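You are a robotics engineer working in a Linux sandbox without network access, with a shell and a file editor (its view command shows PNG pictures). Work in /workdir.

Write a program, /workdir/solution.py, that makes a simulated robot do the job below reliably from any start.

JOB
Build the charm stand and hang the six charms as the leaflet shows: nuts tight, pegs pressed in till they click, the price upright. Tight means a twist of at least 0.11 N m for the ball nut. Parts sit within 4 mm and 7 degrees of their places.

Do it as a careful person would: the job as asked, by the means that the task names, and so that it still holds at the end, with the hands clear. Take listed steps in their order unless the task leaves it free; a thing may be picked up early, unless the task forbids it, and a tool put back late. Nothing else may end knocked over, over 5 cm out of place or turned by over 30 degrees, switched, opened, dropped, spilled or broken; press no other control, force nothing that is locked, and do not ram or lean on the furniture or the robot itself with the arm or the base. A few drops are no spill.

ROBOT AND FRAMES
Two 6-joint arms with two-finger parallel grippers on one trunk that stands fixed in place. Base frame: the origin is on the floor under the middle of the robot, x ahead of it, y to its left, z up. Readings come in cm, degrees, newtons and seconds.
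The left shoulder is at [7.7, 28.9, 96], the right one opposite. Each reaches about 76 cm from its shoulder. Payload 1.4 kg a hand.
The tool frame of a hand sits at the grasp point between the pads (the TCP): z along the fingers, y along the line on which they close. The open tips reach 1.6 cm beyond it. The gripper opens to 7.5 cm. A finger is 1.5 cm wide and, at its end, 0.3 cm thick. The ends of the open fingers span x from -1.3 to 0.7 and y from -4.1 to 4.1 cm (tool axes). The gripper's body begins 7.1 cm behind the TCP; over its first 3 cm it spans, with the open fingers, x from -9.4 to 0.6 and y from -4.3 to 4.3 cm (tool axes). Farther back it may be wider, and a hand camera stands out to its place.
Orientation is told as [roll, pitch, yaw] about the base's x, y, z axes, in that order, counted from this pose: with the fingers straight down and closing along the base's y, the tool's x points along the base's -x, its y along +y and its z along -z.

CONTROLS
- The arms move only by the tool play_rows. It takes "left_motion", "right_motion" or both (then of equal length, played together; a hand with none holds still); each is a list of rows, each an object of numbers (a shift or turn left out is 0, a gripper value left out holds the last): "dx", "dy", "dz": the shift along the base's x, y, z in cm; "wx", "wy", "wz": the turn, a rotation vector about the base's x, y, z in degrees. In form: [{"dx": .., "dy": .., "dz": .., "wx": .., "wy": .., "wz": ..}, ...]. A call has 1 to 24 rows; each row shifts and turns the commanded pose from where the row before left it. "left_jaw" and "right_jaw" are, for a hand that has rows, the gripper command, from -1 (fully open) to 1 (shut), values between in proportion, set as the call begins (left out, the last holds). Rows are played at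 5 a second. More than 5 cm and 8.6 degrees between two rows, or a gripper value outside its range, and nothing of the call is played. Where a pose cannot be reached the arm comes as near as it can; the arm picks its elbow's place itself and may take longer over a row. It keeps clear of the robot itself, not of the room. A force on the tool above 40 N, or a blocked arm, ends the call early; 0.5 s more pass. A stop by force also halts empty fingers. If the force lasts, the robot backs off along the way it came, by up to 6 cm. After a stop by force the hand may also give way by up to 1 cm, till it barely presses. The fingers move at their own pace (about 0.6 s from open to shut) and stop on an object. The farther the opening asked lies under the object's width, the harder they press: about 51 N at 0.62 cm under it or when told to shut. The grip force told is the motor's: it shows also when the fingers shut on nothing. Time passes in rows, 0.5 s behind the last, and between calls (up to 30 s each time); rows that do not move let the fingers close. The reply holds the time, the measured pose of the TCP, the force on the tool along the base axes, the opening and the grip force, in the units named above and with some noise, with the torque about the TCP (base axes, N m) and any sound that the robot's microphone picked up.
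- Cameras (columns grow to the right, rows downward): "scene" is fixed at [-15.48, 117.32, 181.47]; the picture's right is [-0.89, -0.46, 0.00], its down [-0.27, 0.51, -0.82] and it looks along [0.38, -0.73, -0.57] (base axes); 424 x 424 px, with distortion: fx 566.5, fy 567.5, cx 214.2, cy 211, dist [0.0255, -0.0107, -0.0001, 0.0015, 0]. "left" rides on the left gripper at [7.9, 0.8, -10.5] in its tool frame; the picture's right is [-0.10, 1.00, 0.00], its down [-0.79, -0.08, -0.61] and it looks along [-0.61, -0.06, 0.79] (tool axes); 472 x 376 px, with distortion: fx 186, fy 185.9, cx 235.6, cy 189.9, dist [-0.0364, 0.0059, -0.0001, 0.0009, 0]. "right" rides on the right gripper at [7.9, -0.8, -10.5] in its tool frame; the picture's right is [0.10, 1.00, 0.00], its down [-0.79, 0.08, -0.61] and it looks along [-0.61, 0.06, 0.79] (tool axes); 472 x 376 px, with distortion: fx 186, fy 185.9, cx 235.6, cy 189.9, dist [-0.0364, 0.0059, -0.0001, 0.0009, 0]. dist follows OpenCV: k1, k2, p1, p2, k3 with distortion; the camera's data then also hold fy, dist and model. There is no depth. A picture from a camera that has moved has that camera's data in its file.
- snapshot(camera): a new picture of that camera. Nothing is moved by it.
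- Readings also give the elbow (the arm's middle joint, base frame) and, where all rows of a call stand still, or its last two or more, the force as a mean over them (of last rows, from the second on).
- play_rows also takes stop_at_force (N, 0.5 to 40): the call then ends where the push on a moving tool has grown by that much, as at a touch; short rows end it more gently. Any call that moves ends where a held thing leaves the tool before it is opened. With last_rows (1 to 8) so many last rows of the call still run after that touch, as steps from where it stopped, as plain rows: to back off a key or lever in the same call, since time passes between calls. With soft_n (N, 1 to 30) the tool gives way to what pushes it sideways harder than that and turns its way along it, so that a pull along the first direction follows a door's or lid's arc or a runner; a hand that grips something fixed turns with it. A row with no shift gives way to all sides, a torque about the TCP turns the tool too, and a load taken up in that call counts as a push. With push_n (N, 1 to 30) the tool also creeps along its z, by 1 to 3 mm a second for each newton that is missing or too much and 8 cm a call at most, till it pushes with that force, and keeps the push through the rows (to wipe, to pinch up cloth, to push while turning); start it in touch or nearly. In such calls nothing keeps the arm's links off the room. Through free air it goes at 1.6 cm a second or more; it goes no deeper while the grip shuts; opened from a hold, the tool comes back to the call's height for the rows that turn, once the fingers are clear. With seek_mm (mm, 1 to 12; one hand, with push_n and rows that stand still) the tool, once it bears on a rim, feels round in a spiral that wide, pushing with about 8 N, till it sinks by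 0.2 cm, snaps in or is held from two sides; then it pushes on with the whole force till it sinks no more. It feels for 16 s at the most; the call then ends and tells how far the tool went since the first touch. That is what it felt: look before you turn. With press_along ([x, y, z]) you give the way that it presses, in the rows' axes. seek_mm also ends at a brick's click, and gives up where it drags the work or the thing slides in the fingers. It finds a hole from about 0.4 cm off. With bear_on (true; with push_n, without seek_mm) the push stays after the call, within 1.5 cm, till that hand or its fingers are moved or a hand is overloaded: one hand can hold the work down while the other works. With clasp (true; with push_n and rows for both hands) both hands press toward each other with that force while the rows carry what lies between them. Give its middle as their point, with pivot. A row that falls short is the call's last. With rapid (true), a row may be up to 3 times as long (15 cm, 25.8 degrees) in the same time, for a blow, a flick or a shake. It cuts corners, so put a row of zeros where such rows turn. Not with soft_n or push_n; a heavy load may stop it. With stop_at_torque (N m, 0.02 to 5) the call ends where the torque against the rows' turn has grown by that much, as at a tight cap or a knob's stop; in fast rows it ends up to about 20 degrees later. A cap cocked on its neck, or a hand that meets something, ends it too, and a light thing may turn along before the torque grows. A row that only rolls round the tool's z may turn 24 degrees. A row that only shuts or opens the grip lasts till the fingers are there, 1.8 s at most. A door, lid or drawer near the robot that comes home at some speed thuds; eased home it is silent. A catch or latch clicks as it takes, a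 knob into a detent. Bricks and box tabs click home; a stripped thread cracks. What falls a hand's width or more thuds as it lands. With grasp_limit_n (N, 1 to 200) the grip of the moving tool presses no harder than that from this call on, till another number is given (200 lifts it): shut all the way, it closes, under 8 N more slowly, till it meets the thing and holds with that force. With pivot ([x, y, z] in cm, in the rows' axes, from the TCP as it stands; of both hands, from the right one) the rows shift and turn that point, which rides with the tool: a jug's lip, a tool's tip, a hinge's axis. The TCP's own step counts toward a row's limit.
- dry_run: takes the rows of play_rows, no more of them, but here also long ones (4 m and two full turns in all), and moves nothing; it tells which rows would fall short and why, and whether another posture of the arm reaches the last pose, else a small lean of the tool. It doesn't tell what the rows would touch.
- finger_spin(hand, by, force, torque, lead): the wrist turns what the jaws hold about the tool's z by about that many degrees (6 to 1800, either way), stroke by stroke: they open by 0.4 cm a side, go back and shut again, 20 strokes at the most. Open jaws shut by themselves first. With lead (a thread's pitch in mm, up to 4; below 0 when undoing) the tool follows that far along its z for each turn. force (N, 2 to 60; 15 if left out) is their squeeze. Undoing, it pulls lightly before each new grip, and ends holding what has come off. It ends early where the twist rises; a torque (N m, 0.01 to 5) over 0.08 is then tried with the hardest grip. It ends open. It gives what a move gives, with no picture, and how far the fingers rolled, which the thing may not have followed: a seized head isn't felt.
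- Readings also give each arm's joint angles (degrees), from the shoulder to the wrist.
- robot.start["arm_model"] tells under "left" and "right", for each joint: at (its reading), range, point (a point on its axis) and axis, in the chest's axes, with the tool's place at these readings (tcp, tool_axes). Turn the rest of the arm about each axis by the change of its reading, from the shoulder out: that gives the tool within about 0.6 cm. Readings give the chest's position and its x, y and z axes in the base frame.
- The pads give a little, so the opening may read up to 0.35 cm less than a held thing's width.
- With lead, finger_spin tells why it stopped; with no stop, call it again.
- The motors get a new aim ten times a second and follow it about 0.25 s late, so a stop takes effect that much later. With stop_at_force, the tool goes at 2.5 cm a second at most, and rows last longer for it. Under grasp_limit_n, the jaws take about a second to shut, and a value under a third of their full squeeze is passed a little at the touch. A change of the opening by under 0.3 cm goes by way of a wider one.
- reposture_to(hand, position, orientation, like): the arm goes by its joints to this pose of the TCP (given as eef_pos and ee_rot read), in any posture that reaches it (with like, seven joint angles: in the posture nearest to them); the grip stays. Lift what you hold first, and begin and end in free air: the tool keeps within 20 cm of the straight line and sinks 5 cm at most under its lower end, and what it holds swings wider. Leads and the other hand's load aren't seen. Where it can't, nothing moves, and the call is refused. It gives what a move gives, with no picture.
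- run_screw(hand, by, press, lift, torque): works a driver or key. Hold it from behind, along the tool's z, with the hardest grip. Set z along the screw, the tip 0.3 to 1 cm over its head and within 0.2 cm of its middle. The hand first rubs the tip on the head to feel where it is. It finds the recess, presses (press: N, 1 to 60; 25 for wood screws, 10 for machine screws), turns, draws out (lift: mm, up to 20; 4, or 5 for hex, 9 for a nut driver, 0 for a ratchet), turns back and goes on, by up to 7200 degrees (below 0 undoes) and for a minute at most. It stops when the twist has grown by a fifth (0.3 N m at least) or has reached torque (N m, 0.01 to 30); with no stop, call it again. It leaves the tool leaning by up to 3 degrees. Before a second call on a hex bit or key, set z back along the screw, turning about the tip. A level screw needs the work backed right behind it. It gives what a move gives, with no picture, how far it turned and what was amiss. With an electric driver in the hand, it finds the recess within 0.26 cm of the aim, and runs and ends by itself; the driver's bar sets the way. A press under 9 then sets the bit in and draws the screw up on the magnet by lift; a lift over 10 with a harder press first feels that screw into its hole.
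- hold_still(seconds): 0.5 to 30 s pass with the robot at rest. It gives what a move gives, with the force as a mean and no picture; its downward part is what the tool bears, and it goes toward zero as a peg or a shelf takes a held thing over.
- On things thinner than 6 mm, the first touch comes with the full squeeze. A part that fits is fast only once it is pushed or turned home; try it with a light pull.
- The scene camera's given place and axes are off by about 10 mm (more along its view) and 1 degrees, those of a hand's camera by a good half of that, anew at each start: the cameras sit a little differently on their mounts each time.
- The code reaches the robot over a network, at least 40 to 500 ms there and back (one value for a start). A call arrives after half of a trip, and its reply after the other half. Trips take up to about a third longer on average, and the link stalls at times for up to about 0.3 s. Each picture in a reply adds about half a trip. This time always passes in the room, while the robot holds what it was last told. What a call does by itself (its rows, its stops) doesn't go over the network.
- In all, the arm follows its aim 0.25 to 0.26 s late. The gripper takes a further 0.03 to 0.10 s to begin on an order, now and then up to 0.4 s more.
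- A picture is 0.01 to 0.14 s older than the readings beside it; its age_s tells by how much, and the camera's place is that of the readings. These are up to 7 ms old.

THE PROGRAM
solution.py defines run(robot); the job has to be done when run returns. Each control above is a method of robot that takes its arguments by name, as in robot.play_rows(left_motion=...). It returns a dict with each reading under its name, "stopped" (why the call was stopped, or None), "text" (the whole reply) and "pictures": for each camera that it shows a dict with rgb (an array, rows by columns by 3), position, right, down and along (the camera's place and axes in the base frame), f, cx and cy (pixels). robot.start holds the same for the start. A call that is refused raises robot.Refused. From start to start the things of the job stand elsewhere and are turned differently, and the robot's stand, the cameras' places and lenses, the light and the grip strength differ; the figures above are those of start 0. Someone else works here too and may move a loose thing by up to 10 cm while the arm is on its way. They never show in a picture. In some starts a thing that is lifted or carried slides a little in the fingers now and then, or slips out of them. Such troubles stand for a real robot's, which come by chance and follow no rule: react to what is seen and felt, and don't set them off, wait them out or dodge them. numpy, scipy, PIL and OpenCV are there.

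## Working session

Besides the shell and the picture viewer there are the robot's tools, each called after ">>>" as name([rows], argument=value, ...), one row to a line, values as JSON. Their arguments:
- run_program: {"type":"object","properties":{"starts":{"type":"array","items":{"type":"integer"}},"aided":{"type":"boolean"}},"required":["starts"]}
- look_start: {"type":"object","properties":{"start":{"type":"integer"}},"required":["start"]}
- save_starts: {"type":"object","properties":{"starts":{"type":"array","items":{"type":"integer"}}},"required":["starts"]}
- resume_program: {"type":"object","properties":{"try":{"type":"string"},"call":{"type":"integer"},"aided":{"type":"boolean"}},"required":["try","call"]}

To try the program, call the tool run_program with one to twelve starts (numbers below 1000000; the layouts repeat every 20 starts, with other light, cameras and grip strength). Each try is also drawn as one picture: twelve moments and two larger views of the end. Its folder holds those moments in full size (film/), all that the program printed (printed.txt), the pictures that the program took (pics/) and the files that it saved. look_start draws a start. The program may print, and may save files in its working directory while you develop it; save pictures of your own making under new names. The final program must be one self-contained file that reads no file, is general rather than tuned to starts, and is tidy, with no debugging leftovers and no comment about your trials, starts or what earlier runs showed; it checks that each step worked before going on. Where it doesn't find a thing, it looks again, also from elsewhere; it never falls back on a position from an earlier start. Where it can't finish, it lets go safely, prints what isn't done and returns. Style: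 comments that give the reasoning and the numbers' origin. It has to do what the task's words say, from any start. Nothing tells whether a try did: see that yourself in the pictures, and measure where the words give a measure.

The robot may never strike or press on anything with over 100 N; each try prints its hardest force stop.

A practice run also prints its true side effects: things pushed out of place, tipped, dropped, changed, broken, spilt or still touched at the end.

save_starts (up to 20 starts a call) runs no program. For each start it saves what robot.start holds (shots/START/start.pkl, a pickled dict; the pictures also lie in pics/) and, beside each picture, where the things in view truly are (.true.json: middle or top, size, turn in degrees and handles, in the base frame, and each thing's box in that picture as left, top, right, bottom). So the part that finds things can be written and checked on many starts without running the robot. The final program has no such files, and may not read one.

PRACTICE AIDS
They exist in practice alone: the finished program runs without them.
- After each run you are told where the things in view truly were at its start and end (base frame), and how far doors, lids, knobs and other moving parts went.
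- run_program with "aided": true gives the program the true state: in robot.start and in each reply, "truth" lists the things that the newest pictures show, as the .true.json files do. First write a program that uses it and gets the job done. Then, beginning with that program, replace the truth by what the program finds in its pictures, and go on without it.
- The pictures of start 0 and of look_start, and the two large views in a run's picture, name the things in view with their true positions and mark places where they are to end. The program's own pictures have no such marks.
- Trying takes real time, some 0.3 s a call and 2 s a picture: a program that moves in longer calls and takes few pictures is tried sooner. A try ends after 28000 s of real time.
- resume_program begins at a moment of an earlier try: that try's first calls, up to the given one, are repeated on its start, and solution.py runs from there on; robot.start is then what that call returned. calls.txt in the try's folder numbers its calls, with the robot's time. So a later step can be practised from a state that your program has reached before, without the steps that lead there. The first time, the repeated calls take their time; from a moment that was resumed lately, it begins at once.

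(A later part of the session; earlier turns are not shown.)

```bash
cd /workdir; cat src/60_grips.py src/65_looking.py src/70_handling.py
```

```text
# ---------------------------------------------------------------- choosing grips
# The stand is near the end of the arms' reach, so a grip that lifts a part often can't fit
# it. All grips are tried at both ends, and where none does for both, the part changes hands.

Grip = namedtuple("Grip", "pose width cost")               # the tool's pose in the part's frame
Hold = namedtuple("Hold", "cost hand grip turn approach")  # a grip on the part, turned in itself
GAP = 2.0    # the fingers come and go this much wider than the part
APPROACH = 4.0


def grips_at(point, axis, width, cost=0.0, depths=(0.0,)):
    """All grips that close along an axis, with the point that far beyond the middle of the pads."""
    for y, z, depth in itertools.product((axis, -axis), circle(axis, 36)[0], depths):
        R = np.column_stack([np.cross(y, z), y, z])
        yield Grip(pose(point - R @ [-0.35 + 0.45 * depth, 0, depth], R), width, cost + 0.5 * depth)


def spins(axis, count):
    return np.array([pose(R=rot(axis * 360 * i / count)) for i in range(count)])


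# Where each kind of part may be held: point, closing axis, width, cost and depths.
GRIP_PLACES = {
    "post": [((0, 0, z), Y, 1.8, cost, (0.0, 0.8)) for z, cost in ((4, 0), (5.5, 0), (7.5, 0.2), (11.7, 0.6))],
    "rail": [((0, y, 1.6), X, 1.8, abs(y) / 8, (0.6,)) for y in (0, 3.5, -3.5)]
    + [((0, y, 1.2), Z, RAIL_HEIGHT, abs(y) / 4) for y in (0, 2, -2)],
    "nut": [((0, 0, 1.3), Y, 2.6, 0, (1.1,))],
    "price": [((0, 0, 3.6), Y, 6.0, 0.5, (0.3,)), ((0, 0, 3.8), X, 0.5, 0, (0.6,))]
    + [((0, y, 3.4), X, 0.5, 0.5, (0.6,)) for y in (2, -2)],
    "header": [((0, y, 3.3), X, 1.0, abs(y) / 5, (0.4,)) for y in (0, 4.6, -4.6)]
    + [((0, y, HEADER_HEIGHT / 2), Z, HEADER_HEIGHT, abs(y) / 5, (0.6,)) for y in (0, 2, -2)],
    "peg": [((-4.3, 0, 0), Y, 1.4, 0, (0.95,))],
    "charm": [((0, 0, 0), Y, 2 * RING, 0, (0.6,)), ((0, 0, -3.5), X, 0.8, 1, (0.6,))],
}
# The turns that leave a part looking the same.
SYMMETRY = {"post": spins(Z, 4), "rail": spins(Z, 1), "nut": spins(Z, 24), "price": spins(Z, 1),
            "header": spins(Z, 1), "peg": spins(X, 24), "charm": spins(Z, 2)}


class Grips(Routes):
    """Finds the grips that reach, and the chain of them from where a part is to where it goes."""

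    def __init__(self, robot):
        super().__init__(robot)
        self.known_grips = {}

    def grips(self, name):
        """The grips in which nothing but the pads touches the part."""
        shape = self[name].shape
        if shape not in self.known_grips:
            part = Obstacles([(shape, np.eye(4))])
            self.known_grips[shape] = [
                grip for place in GRIP_PLACES[kind_of(name)] for grip in grips_at(*place)
                if part.room(self.gripper("left", grip.pose, grip.width + 0.5)) > 0.12
                and part.room(self.gripper("left", grip.pose, 0)[:1]) > 0.7]
        return self.known_grips[shape]

    def holds(self, name, place, out, grips=None, hands=HANDS, dislike=None):
        """The ways to hold a part at a place and all along the shift out, the cheapest first."""
        grips = grips or self.grips(name)
        turns = SYMMETRY[kind_of(name)]
        others = self.obstacles(HANDS, [self[name]])
        part = Obstacles([(self[name].shape, place)])
        poses = (place @ turns)[None] @ np.array([grip.pose for grip in grips])[:, None]
        corners = np.vstack([apply(T, shape.corners) for shape, T in self.gripper("left", np.eye(4), 3)])
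        above = (poses[..., 2, :3] @ corners.T).min(-1) + poses[..., 2, 3] > TABLE
        found = []
        for hand in hands:
            spare = np.minimum(leeway(self.aim_at(hand, poses)), leeway(self.aim_at(hand, pose(out) @ poses)))
            costs = np.maximum(1 - spare / 25, 0) ** 2 * 3 + (dislike(hand, poses) if dislike else 0)
            costs[(spare < 5) | ~above] = np.inf
            for grip, row, cost in zip(grips, poses, costs):
                for i in np.argsort(cost)[:min(np.isfinite(cost).sum(), 4)]:
                    room, approach = self.way_in(hand, row[i], grip.width, out, others, part)
                    if room > 0.2:
                        found.append(Hold(cost[i] + grip.cost + 4 * (1 - room) ** 2, hand, grip, turns[i], approach))
                        break
        return sorted(found, key=lambda hold: hold.cost)

    def way_in(self, hand, T, width, out, others, part):
        """The room that the open hand has at T, and the best shift by which to come and go."""
        opening = min(width + GAP, OPEN)
        room = others.room(self.arm(hand, self.aim_at(hand, T), opening))
        if room > 0.2:
            room = min(room, others.room(self.gripper(hand, shifted(T, out), width)))
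        if room > 0.2:
            for approach in (-T[:3, 2], unit(unit(out) - T[:3, 2]), unit(out)):
                approach = APPROACH * unit(approach - (approach @ T[:3, 1]) * T[:3, 1])
                steps = [self.gripper(hand, shifted(T, share * approach), opening) for share in (0.4, 1)]
                if norm(approach) > 1 and leeway(self.aim_at(hand, shifted(T, approach))) > 3 and all(
                        others.room(step) > room - 0.1 and part.room(step) > 0.4 for step in steps):
                    return room, approach
        return 0, None

    def meeting(self, name, giver, given, taken):
        """Where in the air the other hand can take the part over with the grip taken, or None."""
        taker = OTHER[giver]

        def there_and_back(hand, grip):
            return [self.gripper(hand, grip.pose @ pose(-back * Z), min(grip.width + GAP, OPEN)) for back in (0, 1.5, APPROACH)]

        for hand, still, other in ((giver, given, taken), (taker, taken, given)):
            holding = Obstacles(self.gripper(hand, still.pose, still.width))
            part = Obstacles([(self[name].shape, np.eye(4))])
            if any(holding.room(step) < 0.6 or part.room(step) < 0.4 for step in there_and_back(OTHER[hand], other)):
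                return None
        places = np.tile(np.eye(4), (2500, 1, 1))
        places[:, :3, :3] = Rotation.random(len(places), random_state=self.random).as_matrix()
        places[:, :3, 3] = self.random.uniform([34, -12, 86], [52, 12, 108], (len(places), 3))
        places = places @ pose(-given.pose[:3, 3])
        postures = [self.aim_at(hand, places @ grip.pose @ pose(-back * Z))
                    for back in (0, APPROACH) for hand, grip in ((giver, given), (taker, taken))]
        spare = np.min([leeway(q) for q in postures], 0)
        others = self.obstacles(HANDS, [self[name]])
        for i in np.argsort(-spare)[:min((spare > 8).sum(), 12)]:
            arms = self.arm(giver, postures[0][i], given.width), self.arm(taker, postures[1][i], OPEN)
            if others.room([*arms[0], *arms[1], (self[name].shape, places[i])], 3) > 2.5 and all(
                    Obstacles(a[:2]).room(b, 3) > 2.5 for a, b in (arms, arms[::-1])):
                return places[i]
        return None

    def passes(self, name, starts, ends, most=3000):
        """The cheapest start, and a grip and place at which the other hand takes over for one of the ends."""
        pairs = sorted(((a, b) for a in starts for b in ends if a.hand != b.hand), key=lambda p: p[0].cost + p[1].cost)
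        turns = SYMMETRY[kind_of(name)]
        for start, end in pairs[:most]:
            for turn in turns[::math.ceil(len(turns) / 4)]:
                taken = end.grip._replace(pose=turn @ end.grip.pose)
                place = self.meeting(name, start.hand, start.grip, taken)
                if place is not None:
                    return start, taken, place
        return None

    def chain_of(self, name, starts, ends):
        """The hold to begin with, and the first handover after it, if one is needed."""
        direct = [(a.cost + b.cost, a) for a in starts for b in ends if a.hand == b.hand and a.grip is b.grip]
        if direct:
            return min(direct, key=lambda pair: pair[0])[1], None, None
        found = self.passes(name, starts, ends)
        if found:
            return found
        # There and back again, by way of any grip from which an end can be taken.
        for i in self.random.permutation(len(self.grips(name)))[:120]:
            for hand in {OTHER[end.hand] for end in ends[:6]}:
                middle = [Hold(0, hand, self.grips(name)[i], None, None)]
                found = self.passes(name, starts, middle, 4)
                if found and self.passes(name, middle, ends, 4):
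                    return found
        raise Failed("no way to hold it")
# ---------------------------------------------------------------- looking round

# Where the hands look from, as TCP, heading and lean: first from over the table's near
# edge, then to the sides and down behind the racks.
VIEWS = [("left", (30, 22, 104), -10, 25), ("right", (30, -22, 104), 5, 25),
         ("right", (32, -33, 104), -25, 18), ("left", (37, 30, 102), 5, 14),
         ("right", (36, -14, 100), 5, 16), ("left", (52, 24, 103), -5, 30), ("left", (36, 8, 102), -35, 16),
         ("right", (48, -28, 102), 0, 25), ("left", (60, 30, 100), -15, 35)]


class Looking(Grips):
    """Finds the kit and keeps up with it."""

    def __init__(self, robot):
        super().__init__(robot)
        self.seated = set()

    def look(self, hand, wanted=()):
        """Takes a picture, searches it for the wanted things and corrects the estimate by it."""
        pic = self.picture(hand)
        if hand not in self.seated and self.width[hand] > 7 and self.seat(pic):
            self.seated.add(hand)
        loose = [self[name] for name in LOOSE if name in self.things]
        if loose and self.uncertainty(loose[0], self.eyes[hand])[3:].max() > 2:
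            self.aim(pic, list(self.things.values()))
        for name in wanted:
            self.discover(pic, name)
        # Pictures from nearly the same place share their errors, so some doubt has to come back.
        for thing in self.things.values():
            self.cov[thing.rows, thing.rows] += self.surprise(thing) * 0.03 ** 2
        dump(self, pic)  #D
        self.fit(pic, list(self.things.values()))
        show(self, pic)  #D
        return pic

    def park(self, hand, view=None):
        _, place, yaw, lean = view or VIEWS[HANDS.index(hand)]
        self.travel(hand, tool(place, yaw, lean))

    def doubt_after(self, hand, T, thing, other, points):
        """How unsure the thing's points would be against other after a look with the tool at T."""
        joints, pic = self.joints[hand], self.pictures[hand]
        things = [t for t in self.things.values() if t.under(self.root(thing)) or t.under(self.root(other))]
        joints.read(self.aim_at(hand, T))
        marks = self.marks(pic, things)
        cov = self.cov.copy()
        cov[self.tools[hand].rows, self.tools[hand].rows] += np.diag(SLACK ** 2)
        if len(marks):
            _, _, depth, _, J = self.linearise(pic, things, marks)
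            owner = marks[:, 12].astype(int)
            weight = 1 / ((0.3 ** 2 + (0.02 * pic.f[0] / depth) ** 2) * (1 + np.bincount(owner)[owner] / 30))
            cov = np.linalg.solve(np.eye(len(cov)) + cov @ (J.T * weight) @ J, cov)
        joints.read(self.q[hand])
        J = np.vstack([(carry(pose(-np.asarray(point))) @ self.relative(other, thing))[:3] for point in points])
        return math.sqrt(np.trace(J @ cov @ J.T) / len(points))

    def watch(self, hand, thing, other, points):
        """Takes a hand to where its camera tells most about the thing's points against other."""
        spots = apply(thing.pose, points)
        poses = []
        for yaw, lean, distance, aside, below in self.random.uniform([-80, 0, 14, -0.7, 0.1], [80, 75, 40, 0.7, 0.7], (900, 5)):
            # The gripper fills the other half of the picture.
            eye = tool((0, 0, 0), yaw, lean) @ self.mounts[hand]
            eye[:3, 3] = spots.mean(0) - distance * eye[:3, :3] @ unit([aside, -below, 1])
            poses.append(eye @ inv(self.mounts[hand]))
        poses = np.array(poses)
        postures = self.aim_at(hand, poses)
        obstacles = self.obstacles([hand])
        free = (T for T, q in zip(poses, postures) if leeway(q) > 6 and obstacles.room(self.arm(hand, q, OPEN), 4) > 3.5)
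        ranked = sorted(itertools.islice(free, 40), key=lambda T: self.doubt_after(hand, T, thing, other, points))
        for T in ranked[:3]:
            try:
                return self.travel(hand, T, OPEN)
            except NoWay:
                pass

    def survey(self):
        """Looks from one place after another until each loose thing has been found and seen again."""
        proof = dict.fromkeys(LOOSE, 0)
        self.glide({hand: [self.aim_at(hand, tool(*view))] for hand, *view in VIEWS[:2]})
        for i, view in enumerate(VIEWS * 2):
            if i > 1:
                self.park(view[0], view)
            pic = self.look(view[0], [name for name in LOOSE if name not in self.things])
            for name in [name for name in LOOSE if name in self.things and self[name].seen > 8]:
                proof[name] += 1 if self[name].agreement > 0.5 else -1 if self[name].agreement < 0.25 else 0
                if proof[name] < 1 and self[name].agreement < 0.25:
                    self.forget(name)
                    proof[name] = 0
            if "charm rack" in self.things:
                self.sort_charms(pic)
            if i > 2 and min(proof.values()) > 1:
                break
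        log("survey", i, proof)  #D
        missing = [name for name in LOOSE if name not in self.things]
        if missing:
            raise Failed("not found: " + ", ".join(missing))
        # The leaflet leans back from 6 cm or more behind the plinth's middle.
        self.fixed.append((bare_box((0, -17, 0), (3, 17, 25)), self["plinth"].pose @ pose(6.5 * X, rot(15 * Y))))
# ---------------------------------------------------------------- taking and passing parts

LIFT = 3.5 * Z  # frees every part from its rack
SWAY = {"post": np.array([0.1, 0.1, 0.1, 4, 4, 6]), "rail": np.array([1, 1, 0.1, 0.5, 4, 2])}


class Handling(Looking):
    """Picks parts up and passes them from hand to hand."""

    def holder(self, name):
        return next((hand for hand in HANDS if self[name].parent is self.tools[hand]), None)

    def jostle(self, thing, by):
        """Allows for a thing's having been pushed, with all that it stands on."""
        root = self.root(thing)
        if root.name in LOOSE:
            self.doubt(root, ON_TABLE * by)
        # The posts are a loose fit, so the frame sways by up to 3 degrees.
        for part in self.things.values():
            if part.parent is root and root.name == "plinth" and thing is not root and kind_of(part.name) in SWAY:
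                self.doubt(part, SWAY[kind_of(part.name)] * min(by, 0.3))

    def settle(self, hand, T, within, tries=3, point=(0, 0, 0)):
        """Goes to T, and again while the tool's point comes to rest too far off."""
        for _ in range(tries):
            self.move(hand, T)
            if norm(apply(self.tools[hand].pose, point) - apply(T, point)) < within:
                return

    def clasp(self, name, hand, grip):
        """Shuts the fingers on a part, which then rides on this hand."""
        self.jaws(hand, 0)
        log("  clasp", name, hand, self.width[hand], "of", grip.width)  #D
        if not grip.width - 0.5 < self.width[hand] < grip.width + 0.5 or self.width[hand] < 0.12:
            return False
        self.jostle(self[name], 0.2)
        # The pads have squared the part and brought it to their middle.
        G = inv(self[name].pose) @ self.tools[hand].pose
        axis = grip.pose[:3, 1]
        G = turned(G, np.degrees(np.cross(G[:3, 1], axis)), G[:3, 3])
        G = shifted(G, axis * (axis @ (grip.pose[:3, 3] - G[:3, 3])))
        self.put(name, self.tools[hand], inv(G), np.zeros(6))
        self.loosen(name, 1)
        return True

    def loosen(self, name, by):
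        """Allows for a held part's having slid or swivelled between the pads."""
        thing = self[name]
        A = carry(inv(thing.local)) * IN_FINGERS * by
        self.cov[thing.rows, thing.rows] += A @ A.T

    def reach_in(self, name, hand, grip, approach):
        """Brings the open hand round a part, by way of a look from the shift approach."""
        def target():
            return self[name].pose @ grip.pose

        self.travel(hand, shifted(target(), approach), grip.width + GAP)
        self.look(hand)
        self.move(hand, shifted(target(), 0.5 * approach))
        self.look(hand)
        self.settle(hand, target(), 0.3)
        log("  at grip", (inv(target()) @ self.tools[hand].pose)[:3, 3], rotvec(inv(target()) @ self.tools[hand].pose))  #D

    def pick(self, name, hold):
        hand, grip = hold.hand, hold.grip._replace(pose=hold.turn @ hold.grip.pose)
        self.reach_in(name, hand, grip, hold.approach)
        if not self.clasp(name, hand, grip):
            raise Failed("missed it")
        self.move(hand, shifted(self.tools[hand].pose, LIFT))
        self.look(hand)

    def hand_over(self, name, grip, place):
        giver = self.holder(name)
        taker = OTHER[giver]
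        self.travel(giver, place @ inv(self[name].local))
        self.reach_in(name, taker, grip, -APPROACH * (place @ grip.pose)[:3, 2])
        if not self.clasp(name, taker, grip):
            raise Failed("missed it")
        self.jaws(giver, self.width[giver] + GAP)
        self.move(giver, self.tools[giver].pose @ pose(-APPROACH * Z))
        self.look(taker)
        self.park(giver)
```

```bash
cd /workdir; cat src/75_fitting.py src/80_nuts.py; cat dev/harness.py; cat solution.py; ls dev runs
```

```text
# ---------------------------------------------------------------- putting parts in

# Where a part goes: on which thing, its pose there, the way out and how deep it goes in.
# Each of its leading points, the tips, has a mouth: a point on some thing.
Seat = namedtuple("Seat", "base local out depth tips mouths")
HOVER = 0.5
CATCH = 0.08  # about how far off its middle a chamfered hole still takes a part


class Fitting(Handling):
    """Brings a part to its seat and feels it in."""

    def goal(self, seat):
        return self[seat.base].pose @ seat.local

    def outward(self, seat):
        return self[seat.base].pose[:3, :3] @ seat.out

    def offsets(self, name, seat):
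        """From each mouth to its tip."""
        return apply(self[name].pose, seat.tips) - [apply(self[thing].pose, point) for thing, point in seat.mouths]

    def heights(self, name, seat):
        return self.offsets(name, seat) @ self.outward(seat)

    def tool_for(self, name, seat, height, aside=0):
        """The tool's pose that has the tips that far before their mouths."""
        goal = self.goal(seat)
        mouths = [apply(self[thing].pose, point) for thing, point in seat.mouths]
        shift = np.mean(mouths - apply(goal, seat.tips), axis=0) + height * self.outward(seat) + aside
        return shifted(goal, shift) @ inv(self[name].local)

    def fetch(self, name, seat, lift=0.0, dislike=None):
        """Gets the part into a hand that can fit it, and returns that hold."""
        goal, out = shifted(self.goal(seat), lift * self.outward(seat)), (seat.depth + 1.5 - lift) * self.outward(seat)
        ends = self.holds(name, goal, out, dislike=dislike)
        for _ in range(4):
            hand = self.holder(name)
            if hand:
                grip = Grip(inv(self[name].local), self.width[hand], 0)
                fitting = self.holds(name, goal, out, [grip], [hand], dislike)
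                if fitting:
                    self.relabel(name, inv(fitting[0].turn))
                    return fitting[0]
                starts = [Hold(0, hand, grip, np.eye(4), None)]
            else:
                starts = self.holds(name, self[name].pose, LIFT, dislike=dislike)
            start, taken, place = self.chain_of(name, starts, ends)
            log("PLAN", name, start.hand, start.grip.pose[:3, 3], start.grip.pose[:3, 2], taken and taken.pose[:3, 3])  #D
            if not hand:
                self.pick(name, start)
            else:
                self.hand_over(name, taken, place)
        raise Failed("no grip for its place")

    def relabel(self, name, turn):
        """Counts a symmetric part as turned in itself."""
        thing, A = self[name], carry(inv(turn))
        thing.local = thing.local @ turn
        self.cov[thing.rows] = A @ self.cov[thing.rows]
        self.cov[:, thing.rows] = self.cov[:, thing.rows] @ A.T

    def tip_motions(self, name, seat):
        """How each tip moves with each joint."""
        hand = self.holder(name)
        _, points, axes = chain(hand, self.q[hand] + self.joints[hand].offset)
        return [np.radians(np.cross(axes, tip - points)).T for tip in apply(self[name].pose, seat.tips)]

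    def landing(self, name, seat, error):
        """Where the tips will meet their mouths, and how that changes with each joint.

        From above they come by the shoulder alone, which is the smoothest joint."""
        out, motions, places = self.outward(seat), [], []
        for J, offset in zip(self.tip_motions(name, seat), self.offsets(name, seat) - error):
            way = J[:, 1] if out[2] > 0.7 else out
            project = np.eye(3) - np.outer(way, out) / (way @ out)
            motions.append(project @ J)
            places.append(project @ offset)
        return np.vstack(motions), np.array(places)

    def line_up(self, name, seat, height, error, within=0.06):
        """Inches the tips in line with their mouths, and that far before them."""
        hand, out = self.holder(name), self.outward(seat)
        for attempt in range(10):
            J, places = self.landing(name, seat, error)
            high = (self.offsets(name, seat) - error) @ out - height
            log("    line", places.ravel(), high)  #D
            if np.linalg.norm(places, axis=1).max() < within * (1 + attempt / 8) and abs(high.mean()) < 0.3:
                return
            # The height matters less, and a degree of tilt as much as 0.3 mm.
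            J = np.vstack([J, 0.3 * out @ self.tip_motions(name, seat), 0.03 * jacobian(hand, self.q[hand])[3:]])
            wrong = np.hstack([places.ravel(), 0.3 * high, 0.03 * rotvec(self[name].pose @ inv(self.goal(seat)))])
            self.inch(hand, surest_step(J, wrong))

    def dip(self, name, seat, by):
        """Lowers the part by the shoulder, with the other joints braced against the touch."""
        hand, J = self.holder(name), np.mean(self.tip_motions(name, seat), axis=0)
        self.inch(hand, np.eye(6)[1] * by / -J[2, 1], -0.5 * np.tanh(J[2] / 0.1))

    def glance(self):
        for hand in HANDS:
            self.look(hand)

    def guesses(self, name, seat, count=500):
        """Errors that the estimate of the tips may have, most of all along the sight of the hand that holds them."""
        thing, eye = self[name], self.eyes[self.holder(name)]
        J = np.vstack([thing.pose[:3, :3] @ (carry(pose(-np.asarray(tip))) @ self.relative(self[base], thing))[:3]
                       for tip, (base, _) in zip(seat.tips, seat.mouths)])
        errors = self.random.multivariate_normal(np.zeros(len(J)), 0.5 * J @ self.cov @ J.T, count).reshape(count, -1, 3)
        sight = unit(apply(thing.pose, seat.tips).mean(0) - eye.pose[:3, 3])
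        return errors + self.random.normal(size=(count, 1, 1)) * 0.14 * sight + self.random.normal(size=(count, 1, 3)) * 0.05

    def enter(self, name, seat):
        """Lowers the part at its opening until it sinks in, and returns the error of the estimate.

        Each miss rules out the errors with which it would have gone in, and tells the rim's height."""
        hand, out = self.holder(name), self.outward(seat)

        def apart(a, b):
            return np.linalg.norm(np.cross(a - b, out), axis=-1).max(-1)

        self.travel(hand, self.tool_for(name, seat, 1.8))
        self.look(hand)
        self.watch(OTHER[hand], self[name], self[seat.base], seat.tips)
        self.look(OTHER[hand])
        self.move(hand, self.tool_for(name, seat, HOVER + 0.1))
        self.glance()
        errors = self.guesses(name, seat)
        odds, near = np.ones(len(errors)), np.exp(-0.5 * (apart(errors[:, None], errors) / CATCH) ** 2)
        for attempt in range(20):
            best = near[(near @ odds).argmax()] * odds
            error = np.tensordot(best / best.sum(), errors, 1)
            self.line_up(name, seat, HOVER, error)
            log("  lined", self.offsets(name, seat).ravel(), self.uncertainty(self[name], self[seat.base], seat.tips[0])[:3], truth(name.split()[0])[:2])  #D
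            landing = self.landing(name, seat, error)[1] + error
            self.dip(name, seat, ((self.offsets(name, seat) - error) @ out).max() + 0.5)
            log("  dipped", self.offsets(name, seat).ravel())  #D
            self.jostle(self[seat.base], 0.05)
            self.loosen(name, 0.2)
            self.glance()
            offsets = self.offsets(name, seat)
            log("PECK", attempt, error.ravel(), offsets.ravel(), truth(name.split()[0])[:2])  #D
            if ((offsets - error) @ out).max() < -0.3:
                return error.mean(0)
            sunk = (offsets - error) @ out < -0.3
            caught = np.exp(-0.5 * (np.linalg.norm(np.cross(landing - errors, out), axis=-1) / CATCH) ** 2)
            odds *= np.where(sunk, caught + 0.05, 1 - 0.8 * caught).prod(1)
            odds *= np.exp(-0.5 * (((offsets - errors) @ out)[:, ~sunk].min(1) / (0.06 * (1 + attempt))) ** 2) + 0.01
            self.dip(name, seat, -HOVER)
        raise Failed("it doesn't go in")

    def press_home(self, name, seat, error, force):
        hand, out = self.holder(name), self.outward(seat)
        self.move(hand, self.tool_for(name, seat, -seat.depth, error), pace=0.5, free=False)
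        log("  lowered", self.offsets(name, seat).ravel(), truth(name.split()[0])[:2])  #D
        self.push({hand: (-force * out, apply(self[name].pose, seat.tips).mean(0))})
        log("  pressed", self.offsets(name, seat).ravel(), truth(name.split()[0])[:2])  #D
        self.ease(hand)

    def let_go(self, name, seat, hold):
        hand = hold.hand
        self.jaws(hand, self.width[hand] + GAP)
        self.jostle(self[seat.base], 0.15)
        self.put(name, self[seat.base], seat.local, [0.05, 0.05, 0.1, 0.7, 0.7, 0.7])
        self.move(hand, shifted(self.tools[hand].pose, hold.approach))
        self.look(hand)


def post_seat(side):
    hole = (POST_X, side * POST_Y, PLINTH_TOP)
    return Seat("plinth", pose(hole), Z, TENON, [-TENON * Z], [("plinth", hole)])


def rail_seat(left, right):
    return Seat("plinth", pose((POST_X, 0, PLINTH_TOP + POST)), Z, STUD, [POST_Y * Y, -POST_Y * Y],
                [(post, (POST + STUD) * Z) for post in (left, right)])


def nut_seat(side, post):
    return Seat("rail", pose((0, side * POST_Y, RAIL_HEIGHT)), Z, STUD - RAIL_HEIGHT, [0 * Z], [(post, (POST + STUD) * Z)])


def peg_seat(i):
    hole = (-0.9, peg_y(i), PEG_Z)
    return Seat("rail", pose(hole), -X, PIN, [PIN * X], [("rail", hole)])
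# ---------------------------------------------------------------- the nuts
# The studs are too far off for the fingers to point down at them, so finger_spin is of no use.
# The hand lies nearly level instead and swings round the stud like a spanner.

NUT_MIDDLE, NUT_WIDTH = 1.1 * Z, 2.6
PITCH, THREAD = 0.1, 0.6  # an M6 thread, and how far the nut goes on it


class Nuts(Fitting):
    """Screws the nuts down."""

    def spanner(self, name, yaw):
        return tool(apply(self[name].pose, NUT_MIDDLE), yaw, 80) @ pose((-0.05, 0, -0.2))

    def sweep(self, name):
        """The hand and the two headings of the widest swing round a nut."""
        others, best = self.obstacles(HANDS), (0, None, 0, 0)
        for hand in HANDS:
            run = []
            for yaw in range(-130, 131, 5):
                q = self.aim_at(hand, self.spanner(name, yaw))
                run = run + [yaw] if leeway(q) > 12 and others.room(self.arm(hand, q, OPEN)[:3], 2) > 1.5 else []
                if len(run) > best[0]:
                    best = len(run), hand, run[-1], run[0]
        count, hand, first, last = best
        if count < 4:
            raise Failed("out of reach")
        spare = max(first - last - 100, 0) / 2
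        return hand, first - spare, last + spare

    def swing(self, hand, T, angle, about, opening, **options):
        """Turns the hand, from about T, round an upright line; first the fingers go to that opening."""
        way = self.straight(hand, [turned(T, share * angle * Z, about) for share in np.linspace(0.1, 1, 10)])
        wait = [self.command[hand]] * (opening != self.opening[hand])
        self.play({hand: wait + self.lead(hand, way, 4.5)[0]}, 1, {hand: opening}, **options)
import sys; sys.path.insert(0,'/workdir/dev')
from built import *
def tl(K,tag,n,seat):
    pg=[t for t in truth('charm peg') if t[2]>80]
    log(tag,K.offsets(n,seat).ravel(),pg,truth('rail'),truth('plinth'),truth('post')[:1],K.width['left'],K.robot.last['left_finger_force'])
@guarded
def run(robot):
    K=begin(robot,Nuts,'027_start2/ck_back'); n='peg 2'; seat=peg_seat(2); h='left'
    K.move(h,shifted(K.tools[h].pose,-.3*K.outward(seat)),free=False,pace=.5)
    K.ease(h); K.jaws(h,3.4); K.jostle(K['rail'],.3); K.put(n,K['rail'],seat.local@pose(-.75*X),[.15,.02,.02,0,2,2])
    K.move(h,K.tools[h].pose@pose(-5*Z)); K.glance(); tl(K,'released',n,seat)
    phi=42
    def pinch(roll):
        E=np.array([.9,peg_y(2),2.4]); A=np.array([-.9-4.85-.75,peg_y(2),PEG_Z-.55])
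        T=tool(E,0,phi,roll); T=shifted(T,T[:3,1]*(T[:3,1]@(A-E))/2)@pose((.2,0,-.3))
        return K['rail'].pose@T
    log([(r,leeway(K.aim_at(h,pinch(r))),K.obstacles([h]).room(K.arm(h,K.aim_at(h,pinch(r)),7.5))) for r in (90,-90)])
    roll=max((90,-90),key=lambda r:leeway(K.aim_at(h,pinch(r))))
    K.travel(h,pinch(roll)@pose(-6.5*Z),7.5); K.glance(); K.move(h,pinch(roll)@pose(-5.3*Z)); K.glance(); save(K,'above')
    K.move(h,pinch(roll),pace=.8); K.jostle(K['rail'],.2); K.glance(); tl(K,'astride',n,seat); log((inv(pinch(roll))@K.tools[h].pose)[:3,3])
    for F in (3,6,9,12,16,22,30,45):
        K.jaws(h,0,grasp_limit_n=F); K.play({h:[]},4); K.jostle(K['rail'],.2); K.doubt(K[n],[.15,0,0,0,1,1]); K.look('right'); tl(K,f'F {F}',n,seat)
        if K.sounds: log(K.sounds); break
    K.jaws(h,7.5,grasp_limit_n=200); K.move(h,K.tools[h].pose@pose(-6*Z)); K.glance(); tl(K,'end',n,seat)
dev:
__pycache__
arm0.py
build.py
built.py
bundle.pkl
bundle.py
devlog.py
fake.py
fr.py
geo.py
k0.py
meas.py
mont.py
off.py
ov.py
t1.py
t2.py
t3.py
t4.py
t5.py
t6.py
t7.py
zoom.py

runs:
002_start1
003_start0
004_start14
005_start14
006_start1
006_start13
006_start14
006_start17
007_start0
007_start3
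008_start0
008_start11
008_start12
008_start15
008_start2
008_start4
008_start5
008_start9
009_start0
009_start14
010_start14
010_start7
011_start0
011_start15
011_start3
012_start0
012_start14
012_start7
013_start0
013_start14
013_start2
014_start13
014_start2
015_start0
015_start2
015_start7
016_start0
016_start2
016_start7
017_start7
018_start2
019_start7
020_start2
021_start2
022_start2
023_start2
024_start2
025_start2
026_start2
027_start2
028_start2cat: dev/harness.py: No such file or directory
```

```bash
cd /workdir; cat dev/build.py dev/devlog.py dev/fake.py dev/t2.py dev/ov.py dev/zoom.py dev/t4.py; ls shots pics start0/pics runs/016_start2; cat runs/016_start2/log.txt | cut -c1-200 | tail -60
```

```text
import glob,sys,re
src='\n\n'.join(open(f).read().strip('\n')+'\n' for f in sorted(glob.glob('/workdir/src/*.py')))
open('/workdir/dev/built.py','w').write('from devlog import *\n'+src)
if 'final' in sys.argv:
    open('/workdir/solution.py','w').write(''.join(l for l in src.splitlines(True) if not l.rstrip().endswith('#D')))
import os; os.environ['OPENBLAS_NUM_THREADS']='1'
import numpy as np
np.set_printoptions(precision=2,suppress=True,linewidth=200)
class L: f=None; clock=0.0; calls=0; truth=None; quiet=False
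def log(*a):
    if L.quiet: return
    a=[round(x,2) if isinstance(x,(float,np.floating)) else x for x in a]
    if L.f: print(f'[{L.calls}|{L.clock:.0f}]',*a,file=L.f,flush=True)
    else: print(*a)
import cv2,pickle,time
L.n=0
def show(K,pic,sc=2):
    if L.quiet: return
    L.n+=1
    log('LOOK',L.n,pic.hand,' '.join(f'{t.name.replace(" ","")}:{t.agreement:.2f}/{t.seen}' for t in K.things.values() if t.seen>5 and (t.agreement<0.6 or t.under(K.tools['left']) or t.under(K.tools['right']))))
    if not L.f: return
    im=cv2.resize((pic.rgb[:,:,::-1]*255).astype(np.uint8),None,fx=sc,fy=sc,interpolation=cv2.INTER_CUBIC)
    th=list(K.things.values())+K.fingers['left']+K.fingers['right']; m=K.marks(pic,th)
    if len(m):
        uv,n,*_=K.linearise(pic,th,m); o,w,v=pic.match(m,uv,n,np.ones(len(m)))
        for u,k,ww,vv in zip(uv,m[:,11],w,v): cv2.circle(im,tuple(np.int32((u+.5)*sc*16-8)),9,(0,255,0) if ww>.2 else (0,0,255) if vv and k==0 else (255,128,0),-1,cv2.LINE_AA,4)
    os.makedirs('o',exist_ok=True); cv2.imwrite(f'o/{L.n}.jpg',im[::-1,::-1],[cv2.IMWRITE_JPEG_QUALITY,88])
class Spy:
    """Counts and logs the robot's calls."""
    def __init__(s,robot): s.r=robot; s.start=robot.start; s.Refused=robot.Refused; s.last=robot.start; L.truth=robot.start.get('truth')
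    def __getattr__(s,name):
        def call(**k):
            try: r=getattr(s.r,name)(**k)
            except s.Refused as e: log('REFUSED',name,str(e)[:200]); raise
            L.calls+=1; L.clock=r.get('clock',L.clock); L.truth=r.get('truth') or L.truth
            if 'clock' in r: s.last=r
            extra=[l for l in r['text'].split('\n') if l and not l.startswith(('clock','left','right','chest'))]
            if extra and name!='snapshot': log('  !!',name,' | '.join(extra)[:400])
            return r
        return call
import copy,traceback,sys
def shapes_of(K): return {**K.shapes,'F0':K.fingers['left'][0].shape,'F1':K.fingers['left'][1].shape,'F2':K.fingers['right'][0].shape,'F3':K.fingers['right'][1].shape,'palm':K.tools['left'].shape,'fore':K.forearm,'wrist':K.wrist}
def light(p):
    p=copy.copy(p); p.maps={}; p.tint=p.rgb=None; return p
def write(K,extra,f):
    ids={id(v):k for k,v in shapes_of(K).items()}; C=copy.copy(K); C.robot=None; C.known_grips={}; C.pictures={h:light(p) for h,p in K.pictures.items()}
    class P(pickle.Pickler):
        def persistent_id(s,o): return ids.get(id(o))
    P(open(f,'wb')).dump((C,extra))
def restore(f,fresh):
    S=shapes_of(fresh)
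    class U(pickle.Unpickler):
        def persistent_load(s,k): return S[k]
    K,extra=U(open(f,'rb')).load(); K.__class__=type(fresh)
    for k,v in fresh.__dict__.items(): K.__dict__.setdefault(k,v)
    K.shapes=fresh.shapes
    if K.motors is fresh.motors: K.motors=dict(K.q)
    return K,extra
class Still:
    class Refused(Exception): pass
    def __init__(s,st=0): s.start=pickle.load(open(f'/workdir/shots/{st}/start.pkl','rb'))
    def reposture_to(s,**k): raise s.Refused()
def dump(K,pic):
    if L.f:
        os.makedirs('o',exist_ok=True); p=copy.copy(pic); p.maps={}; p.tint=None; p.rgb=(pic.rgb*255+.5).astype(np.uint8); write(K,(p,L.truth),f'o/{L.n+1}.pkl')
def save(K,tag): write(K,(L.calls,L.n),f'ck_{tag}.pkl'); log('CHECKPOINT',tag,'call',L.calls)
def begin(robot,cls,ck=None):
    L.f=open('log.txt','w'); L.t=open('trace.txt','w')
    if not ck: return cls(Spy(robot))
    K,(L.calls,L.n)=restore('/workdir/runs/'+ck+'.pkl',cls(Still())); K.robot=Spy(robot); return K
def trace(K,hand,aim,n):
    if L.f:
        import built; A=built.chain(hand,aim)[0]; B=built.chain(hand,K.q[hand])[0]
        print(f'[{L.calls}|{L.clock:.0f}]',hand,n,'aim',A[:3,3],'miss',B[:3,3]-A[:3,3],'dq',K.q[hand]-aim,'q',K.q[hand].round(),'w',K.width[hand],file=L.t,flush=True)
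def truth(name): return [(*t['centre'],t['yaw'],t['tilt']) for t in L.truth or [] if name in t['name']]
def guarded(f):
    def run(robot):
        try: f(robot)
        except Exception: log('CRASH',traceback.format_exc()[-900:])
    return run
def soft(f,*a,**k):
    import built
    try: return f(*a,**k)
    except built.Failed as e: log('failed:',str(e)[:100])
def tell(K,tag,*names):
    K.robot.snapshot(camera='scene'); log(tag,*[truth(n) for n in names])
"""An offline stand-in with true poses, for the planner."""
import sys; sys.path.insert(0,'/workdir/dev')
import subprocess; subprocess.run([sys.executable,'/workdir/dev/build.py'])
from built import *
import pickle,json,time
exec(open('/workdir/dev/off.py').read().split("np.set_printoptions(precision=2,suppress=True,linewidth=170)")[1])
class FakeRobot:
    class Refused(Exception): pass
    def __init__(s,st): s.start=pickle.load(open(f'/workdir/shots/{st}/start.pkl','rb'))
    def reposture_to(s,**k): raise s.Refused()
def world(cls,st):
    K=cls(FakeRobot(st)); t=tr(st); TP=truth_poses(t)
    for n,T in TP.items():
        K.put(n,None,T,np.zeros(6))
        for part,p in RACKS.get(n,{}).items(): K.put(part,K[n],pose(p),np.zeros(6))
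    for n in CHARMS:
        c=[x for x in t if x['name']==n+' charm'][0]['centre']; p=apply(inv(K['charm rack'].pose),c); K.put(n,K['charm rack'],pose([p[0],p[1],RING_HEIGHT[n]]),np.zeros(6))
    return K
def describe(T):
    z=T[:3,2]; yaw=math.degrees(math.atan2(z[1],z[0])); lean=math.degrees(math.acos(-z[2])); r=rotvec(inv(tool([0,0,0],yaw,lean))@T)[2]
    return f'y{yaw:.0f} l{lean:.0f} r{r:.0f}'
from fake import *
for st in map(int,sys.argv[1:]):
    K=world(Grips,st); P=K['plinth']; 
    if st==5: P.local=P.local@pose(R=rot([0,0,180]))
    if abs(heading(P.pose))>90: print('flip')
    ps=sorted(['post 0','post 1'],key=lambda n:-K[n].pose[1,3])
    jobs=[('post 0','plinth',(POST_X,POST_Y,1.8),3.5*Z),('post 1','plinth',(POST_X,-POST_Y,1.8),3.5*Z),('rail','plinth',(POST_X,0,14.3),4.5*Z),
      ('nut 0','rail',(0,POST_Y,2.4),2.5*Z),('nut 1','rail',(0,-POST_Y,2.4),2.5*Z),('price','plinth',(SLOT_X,0,.7),3*Z)]
    jobs+=[(f'peg {i}','rail',(-.9,peg_y(i),PEG_Z),-3*X) for i in range(6)]
    jobs+=[(n,'rail',(-2.7,peg_y(i),PEG_Z-.3),-5*X) for i,n in enumerate(CHARMS)]+[('header','rail',(0,0,2.4),3*Z)]
    for n,par,p,out in jobs:
        t=time.time(); goal=K[par].pose@pose(p); out=K[par].pose[:3,:3]@out
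        if os.environ.get('ONLY') and not n.startswith(tuple(os.environ['ONLY'].split(','))): K.put(n,K[par],pose(p),np.zeros(6)); continue
        if n=='header': goal=goal@pose(.9*Z)
        A=K.holds(n,K[n].pose,3.5*Z); B=K.holds(n,goal,out)
        s=f'{st} {n:10s} picks L{sum(h.hand=="left" for h in A):3d} R{sum(h.hand=="right" for h in A):3d} places L{sum(h.hand=="left" for h in B):3d} R{sum(h.hand=="right" for h in B):3d} {time.time()-t:.1f}s '
        try:
            a,taken,place=K.chain_of(n,A,B); s+=f'{a.hand} c{a.cost:.1f} w{a.grip.width} {describe(K[n].pose@a.turn@a.grip.pose)}'
            if taken is None: b=[b for b in B if b.hand==a.hand and b.grip is a.grip][0]; s+=f' -> c{b.cost:.1f} {describe(goal@b.turn@b.grip.pose)}'
            else: s+=f' at {a.grip.pose[:3,3].round(1)} HAND w{taken.width} {taken.pose[:3,3].round(1)} {describe(goal@taken.pose)} '+('DOUBLE' if not any(b.hand!=a.hand for b in B) else '')
        except Failed as e: s+='FAILED'
        print(s,f'{time.time()-t:.1f}s')
        K.put(n,K[par],pose(p),np.zeros(6))
"""ov.py run cols scale n[:x0,y0,x1,y1] ... -> v/a.png"""
import sys,cv2,numpy as np,glob
run,cols,sc=sys.argv[1],int(sys.argv[2]),float(sys.argv[3]); ims=[]; crop=None
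for a in sys.argv[4:]:
    n,*c=a.split(':'); r=run
    if '/' in n: r,n=n.split('/')
    im=cv2.imread(f'/workdir/runs/{r}/o/{n}.jpg')
    if c: crop=list(map(int,c[0].split(','))) if c[0] else None
    if crop: im=im[crop[1]:crop[3],crop[0]:crop[2]]
    im=cv2.resize(im,None,fx=sc,fy=sc,interpolation=cv2.INTER_AREA if sc<1 else cv2.INTER_CUBIC); cv2.putText(im,n,(4,16),0,.55,(0,255,255),2); ims.append(im)
H=max(i.shape[0] for i in ims); W=max(i.shape[1] for i in ims); ims=[np.pad(i,((0,H-i.shape[0]),(0,W-i.shape[1]),(0,0))) for i in ims]
ims+=[0*ims[0]]*(-len(ims)%cols); cv2.imwrite('/workdir/v/a.png',np.vstack([np.hstack(ims[i:i+cols]) for i in range(0,len(ims),cols)]))
"""zoom.py thing x,y,z half scale run/n ... -> v/a.png : raw and overlaid crops round a point of a thing"""
from t4 import *
name,pt,half,sc=sys.argv[1],np.array(eval(sys.argv[2]),float),int(sys.argv[3]),int(sys.argv[4]); top=[];bot=[]
for a in sys.argv[5:]:
    if '/' in a: run,a=a.split('/')
    K,p,t=load(run,int(a)); th=list(K.things.values()); K.fit(p,th)
    c=p.project(apply(inv(K.eyes[p.hand].pose)@K[name].pose,pt)).round()
    A=np.array([[-sc,0,(c[0]+half)*sc],[0,-sc,(c[1]+half)*sc]],float)
    im=cv2.warpAffine((p.rgb[:,:,::-1]**.7*255).astype(np.uint8),A,(2*half*sc,)*2,flags=cv2.INTER_CUBIC); raw=im.copy(); cv2.putText(raw,a,(4,16),0,.55,(0,255,255),2)
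    th+=K.fingers['left']+K.fingers['right']; m=K.marks(p,th); uv,n,*_=K.linearise(p,th,m); o,w,v=p.match(m,uv,n,np.ones(len(m)))
    for u,k,ww,vv in zip(uv,m[:,11],w,v): cv2.circle(im,tuple(np.int32((A@[*u,1])*16)),24,(0,255,0) if ww>.2 else (0,0,255) if vv and k==0 else (255,128,0),-1,cv2.LINE_AA,4)
    top.append(raw); bot.append(im)
cv2.imwrite('/workdir/v/a.png',np.vstack([np.hstack(top),np.hstack(bot)]))
from fake import *
L.quiet=True
def load(run,n,cls=Fitting):
    K,(pic,tr_)=restore(f'/workdir/runs/{run}/o/{n}.pkl',cls(Still()))
    rgb=pic.rgb; p=Picture({'rgb':rgb,'f':pic.f[0],'fy':pic.f[1],'cx':pic.centre[0],'cy':pic.centre[1],'dist':pic.dist},pic.hand); K.balance(p)
    return K,p,tr_
if __name__=='__main__':
    run=sys.argv[1]; ns=list(map(int,sys.argv[2:]))
    K0,p0,_=load(run,ns[0]); h=p0.hand
    for n in ns:
        K,p,t=load(run,n)
        A=copy.deepcopy(K0); A.read(h,K.q[h],K.width[h]); A.cov*=0.0; A.cov+=1e-8*np.eye(len(A.cov))
        A.surprise=lambda th:np.zeros((6,6))
        A.doubt(A.joints[h],[.5,.5,.5,2,2,2])
        for th in A.things.values():
            if th.under(A.tools[h]): A.doubt(th,[.2,.2,.2,2,2,2])
        o=A.joints[h].offset.copy(); A.fit(p,list(A.things.values())); A.fit(p,list(A.things.values()))
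        print(n,'doff',A.joints[h].offset-o,'cmd-read',K.command[h]-K.q[h],'q',K.q[h].round(),'agree',round(A['plinth'].agreement,2),[x['centre'] for x in t if 'plinth' in x['name']])
pics:

runs/016_start2:
calls.txt
ck_frame.pkl
ck_has0.pkl
ck_has1.pkl
ck_hasl.pkl
ck_survey.pkl
film
film.png
log.txt
o
pics
printed.txt
solution.py
trace.txt

shots:
0
1
10
11
12
13
14
15
16
17
18
19
2
3
4
5
6
7
8
9

start0/pics:
000_left.json
000_left.png
000_right.json
000_right.png
000_scene.json
000_scene.png
[71|122]     line [0.07 0.02 0.  ] [0.02]
[71|122]   lined [0.24 0.07 0.52] [0.08 0.05 0.05] [(61.4, 9.5, 82.9, -89.0, 0), (61.5, -18.8, 84.9, 89.0, 1)]
[72|123]   dipped [0.18 0.05 0.2 ]
[73|123] LOOK 25 left post1:0.91/43 flower:0.00/6 tree:0.43/7
[74|123] LOOK 26 right post1:0.95/84 house:0.59/27
[74|123] PECK 0 [-0.01 -0.   -0.  ] [0.23 0.09 0.09] [(61.4, 9.5, 82.9, -89.0, 0), (61.5, -18.8, 84.5, 89.0, 1)]
[75|125]     line [0.2  0.09 0.  ] [-0.5]
[76|126]     line [0.16 0.03 0.  ] [0.06]
[77|127]     line [-0.   -0.01  0.  ] [-0.03]
[77|127]   lined [0.05 0.02 0.52] [0.08 0.05 0.05] [(61.4, 9.5, 82.9, -89.0, 0), (61.5, -18.8, 85.0, 89.0, 1)]
[78|128]   dipped [-0.07 -0.01  0.08]
[79|128] LOOK 27 left post1:0.89/46 tree:0.50/6
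[80|128] LOOK 28 right post1:0.85/82 charmrack:0.57/72
[80|128] PECK 1 [-0.11 -0.02  0.05] [-0.02  0.02  0.  ] [(61.4, 9.5, 82.9, -89.0, 0), (61.4, -18.8, 84.4, 89.0, 0)]
[81|130]     line [-0.06 -0.04  0.  ] [-0.53]
[82|131]     line [-0.06  0.04  0.  ] [-0.03]
[83|132]     line [-0.07  0.04  0.  ] [0.03]
[84|133]     line [-0.08  0.03  0.  ] [0.04]
[85|134]     line [-0.08  0.04  0.  ] [0.02]
[85|134]   lined [0.04 0.08 0.57] [0.08 0.05 0.05] [(61.4, 9.5, 82.9, -89.0, 0), (61.5, -18.8, 84.9, 89.0, 1)]
[86|135]   dipped [-0.18 -0.08 -0.23]
[87|135] LOOK 29 left post1:0.95/43 tree:0.50/6
[88|135] LOOK 30 right post1:0.90/71 charmrack:0.51/70
[88|135] PECK 2 [-0.07 -0.01  0.04] [ 0.01 -0.02 -0.32] [(61.4, 9.5, 82.9, -89.0, 0), (61.3, -18.9, 84.1, 89.0, 0)]
[89|137]   lowered [-0.03 -0.02 -1.46] [(61.4, 9.5, 82.9, -89.0, 0), (61.3, -18.9, 82.9, 89.0, 0)]
[90|139]   pressed [-0.07  0.04 -1.44] [(61.4, 9.5, 82.9, -89.0, 0), (61.2, -18.9, 82.9, 89.0, 0)]
[94|143] LOOK 31 right charmrack:0.54/85 cloud:0.07/14 house:0.48/21
[94|143] [(61.4, 9.5, 82.9, -89.0, 0), (61.3, -18.9, 82.9, 89.0, 0)] [(59.1, -4.7, 74.9, -90.0, 0)] [(37.0, -8.1, 75.2, -89.0, 90)]
[96|152] PLAN rail right [0.   3.42 2.2 ] [ 0. -0. -1.] [0.   0.35 1.2 ]
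[98|158] LOOK 32 right 
[100|160] LOOK 33 right 
[101|161]   at grip [0.16 0.15 0.13] [-0.13  0.04 -0.05]
[102|163]   clasp rail right 1.78 of 1.8
[104|164] LOOK 34 right rail:1.00/36
[104|164] PLAN rail right [-0.01  3.21  1.89] [-0.    0.02 -1.  ] [0.   0.35 1.2 ]
[109|182] LOOK 35 left rail:1.00/48 tree:0.00/6
[111|184] LOOK 36 left rail:0.69/51 tree:0.00/6
[112|186]   at grip [-0.2  -0.02  0.05] [ 0.27 -0.44 -0.08]
[113|187]   clasp rail left 2.35 of 2.4
[116|190] LOOK 37 left rail:1.00/37 tree:0.43/7
[117|195] CHECKPOINT hasl call 117
[121|210] LOOK 38 left rail:1.00/43
[123|214] LOOK 39 right rail:0.94/103 house:0.44/16
[125|216]    surprise plinth 15.21 24.35 5.03
[125|216] LOOK 40 left rail:0.98/43
[126|216] LOOK 41 right rail:0.95/99 house:0.50/16
[126|216]     line [0.06 0.15 0.   0.21 0.21 0.  ] [0.1  0.06]
[127|218]     line [0.07 0.08 0.   0.24 0.14 0.  ] [0.21 0.13]
[128|219]     line [-0.03 -0.03  0.    0.08  0.03  0.  ] [ 0.02 -0.13]
[129|220]     line [-0.04 -0.03  0.    0.03  0.03  0.  ] [-0.04 -0.09]
[129|220]   lined [-0.01 -0.05  0.45  0.05  0.02  0.4 ] [0.06 0.05 0.06] [(61.4, -4.6, 93.2, -90.0, 89)]
[130|221]   dipped [-0.09  0.02 -0.63 -0.02  0.09 -1.06]
[131|221] LOOK 42 left rail:0.96/45
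[132|221] LOOK 43 right rail:0.92/98 house:0.43/14
[132|221] PECK 0 [ 0.01 -0.   -0.    0.01 -0.   -0.01] [-0.04  0.09 -0.71 -0.05  0.14 -1.1 ] [(61.3, -4.5, 91.9, -90.0, 88)]
[133|223]   lowered [ 0.11 -0.08 -3.12  0.16 -0.02 -3.22] [(61.5, -4.7, 89.5, -90.0, 89)]
[134|225]   pressed [ 0.15 -0.12 -3.26  0.15 -0.06 -3.3 ] [(61.5, -4.7, 89.5, -90.0, 89)]
[138|230] LOOK 44 left 
[138|230] [(61.4, 9.5, 82.9, -90.0, 0), (61.3, -18.9, 82.9, 89.0, 0)] [(59.1, -4.7, 74.9, -90.0, 0)] [(61.4, -4.7, 89.5, -90.0, 90)]
[141|242] CHECKPOINT frame call 141
```

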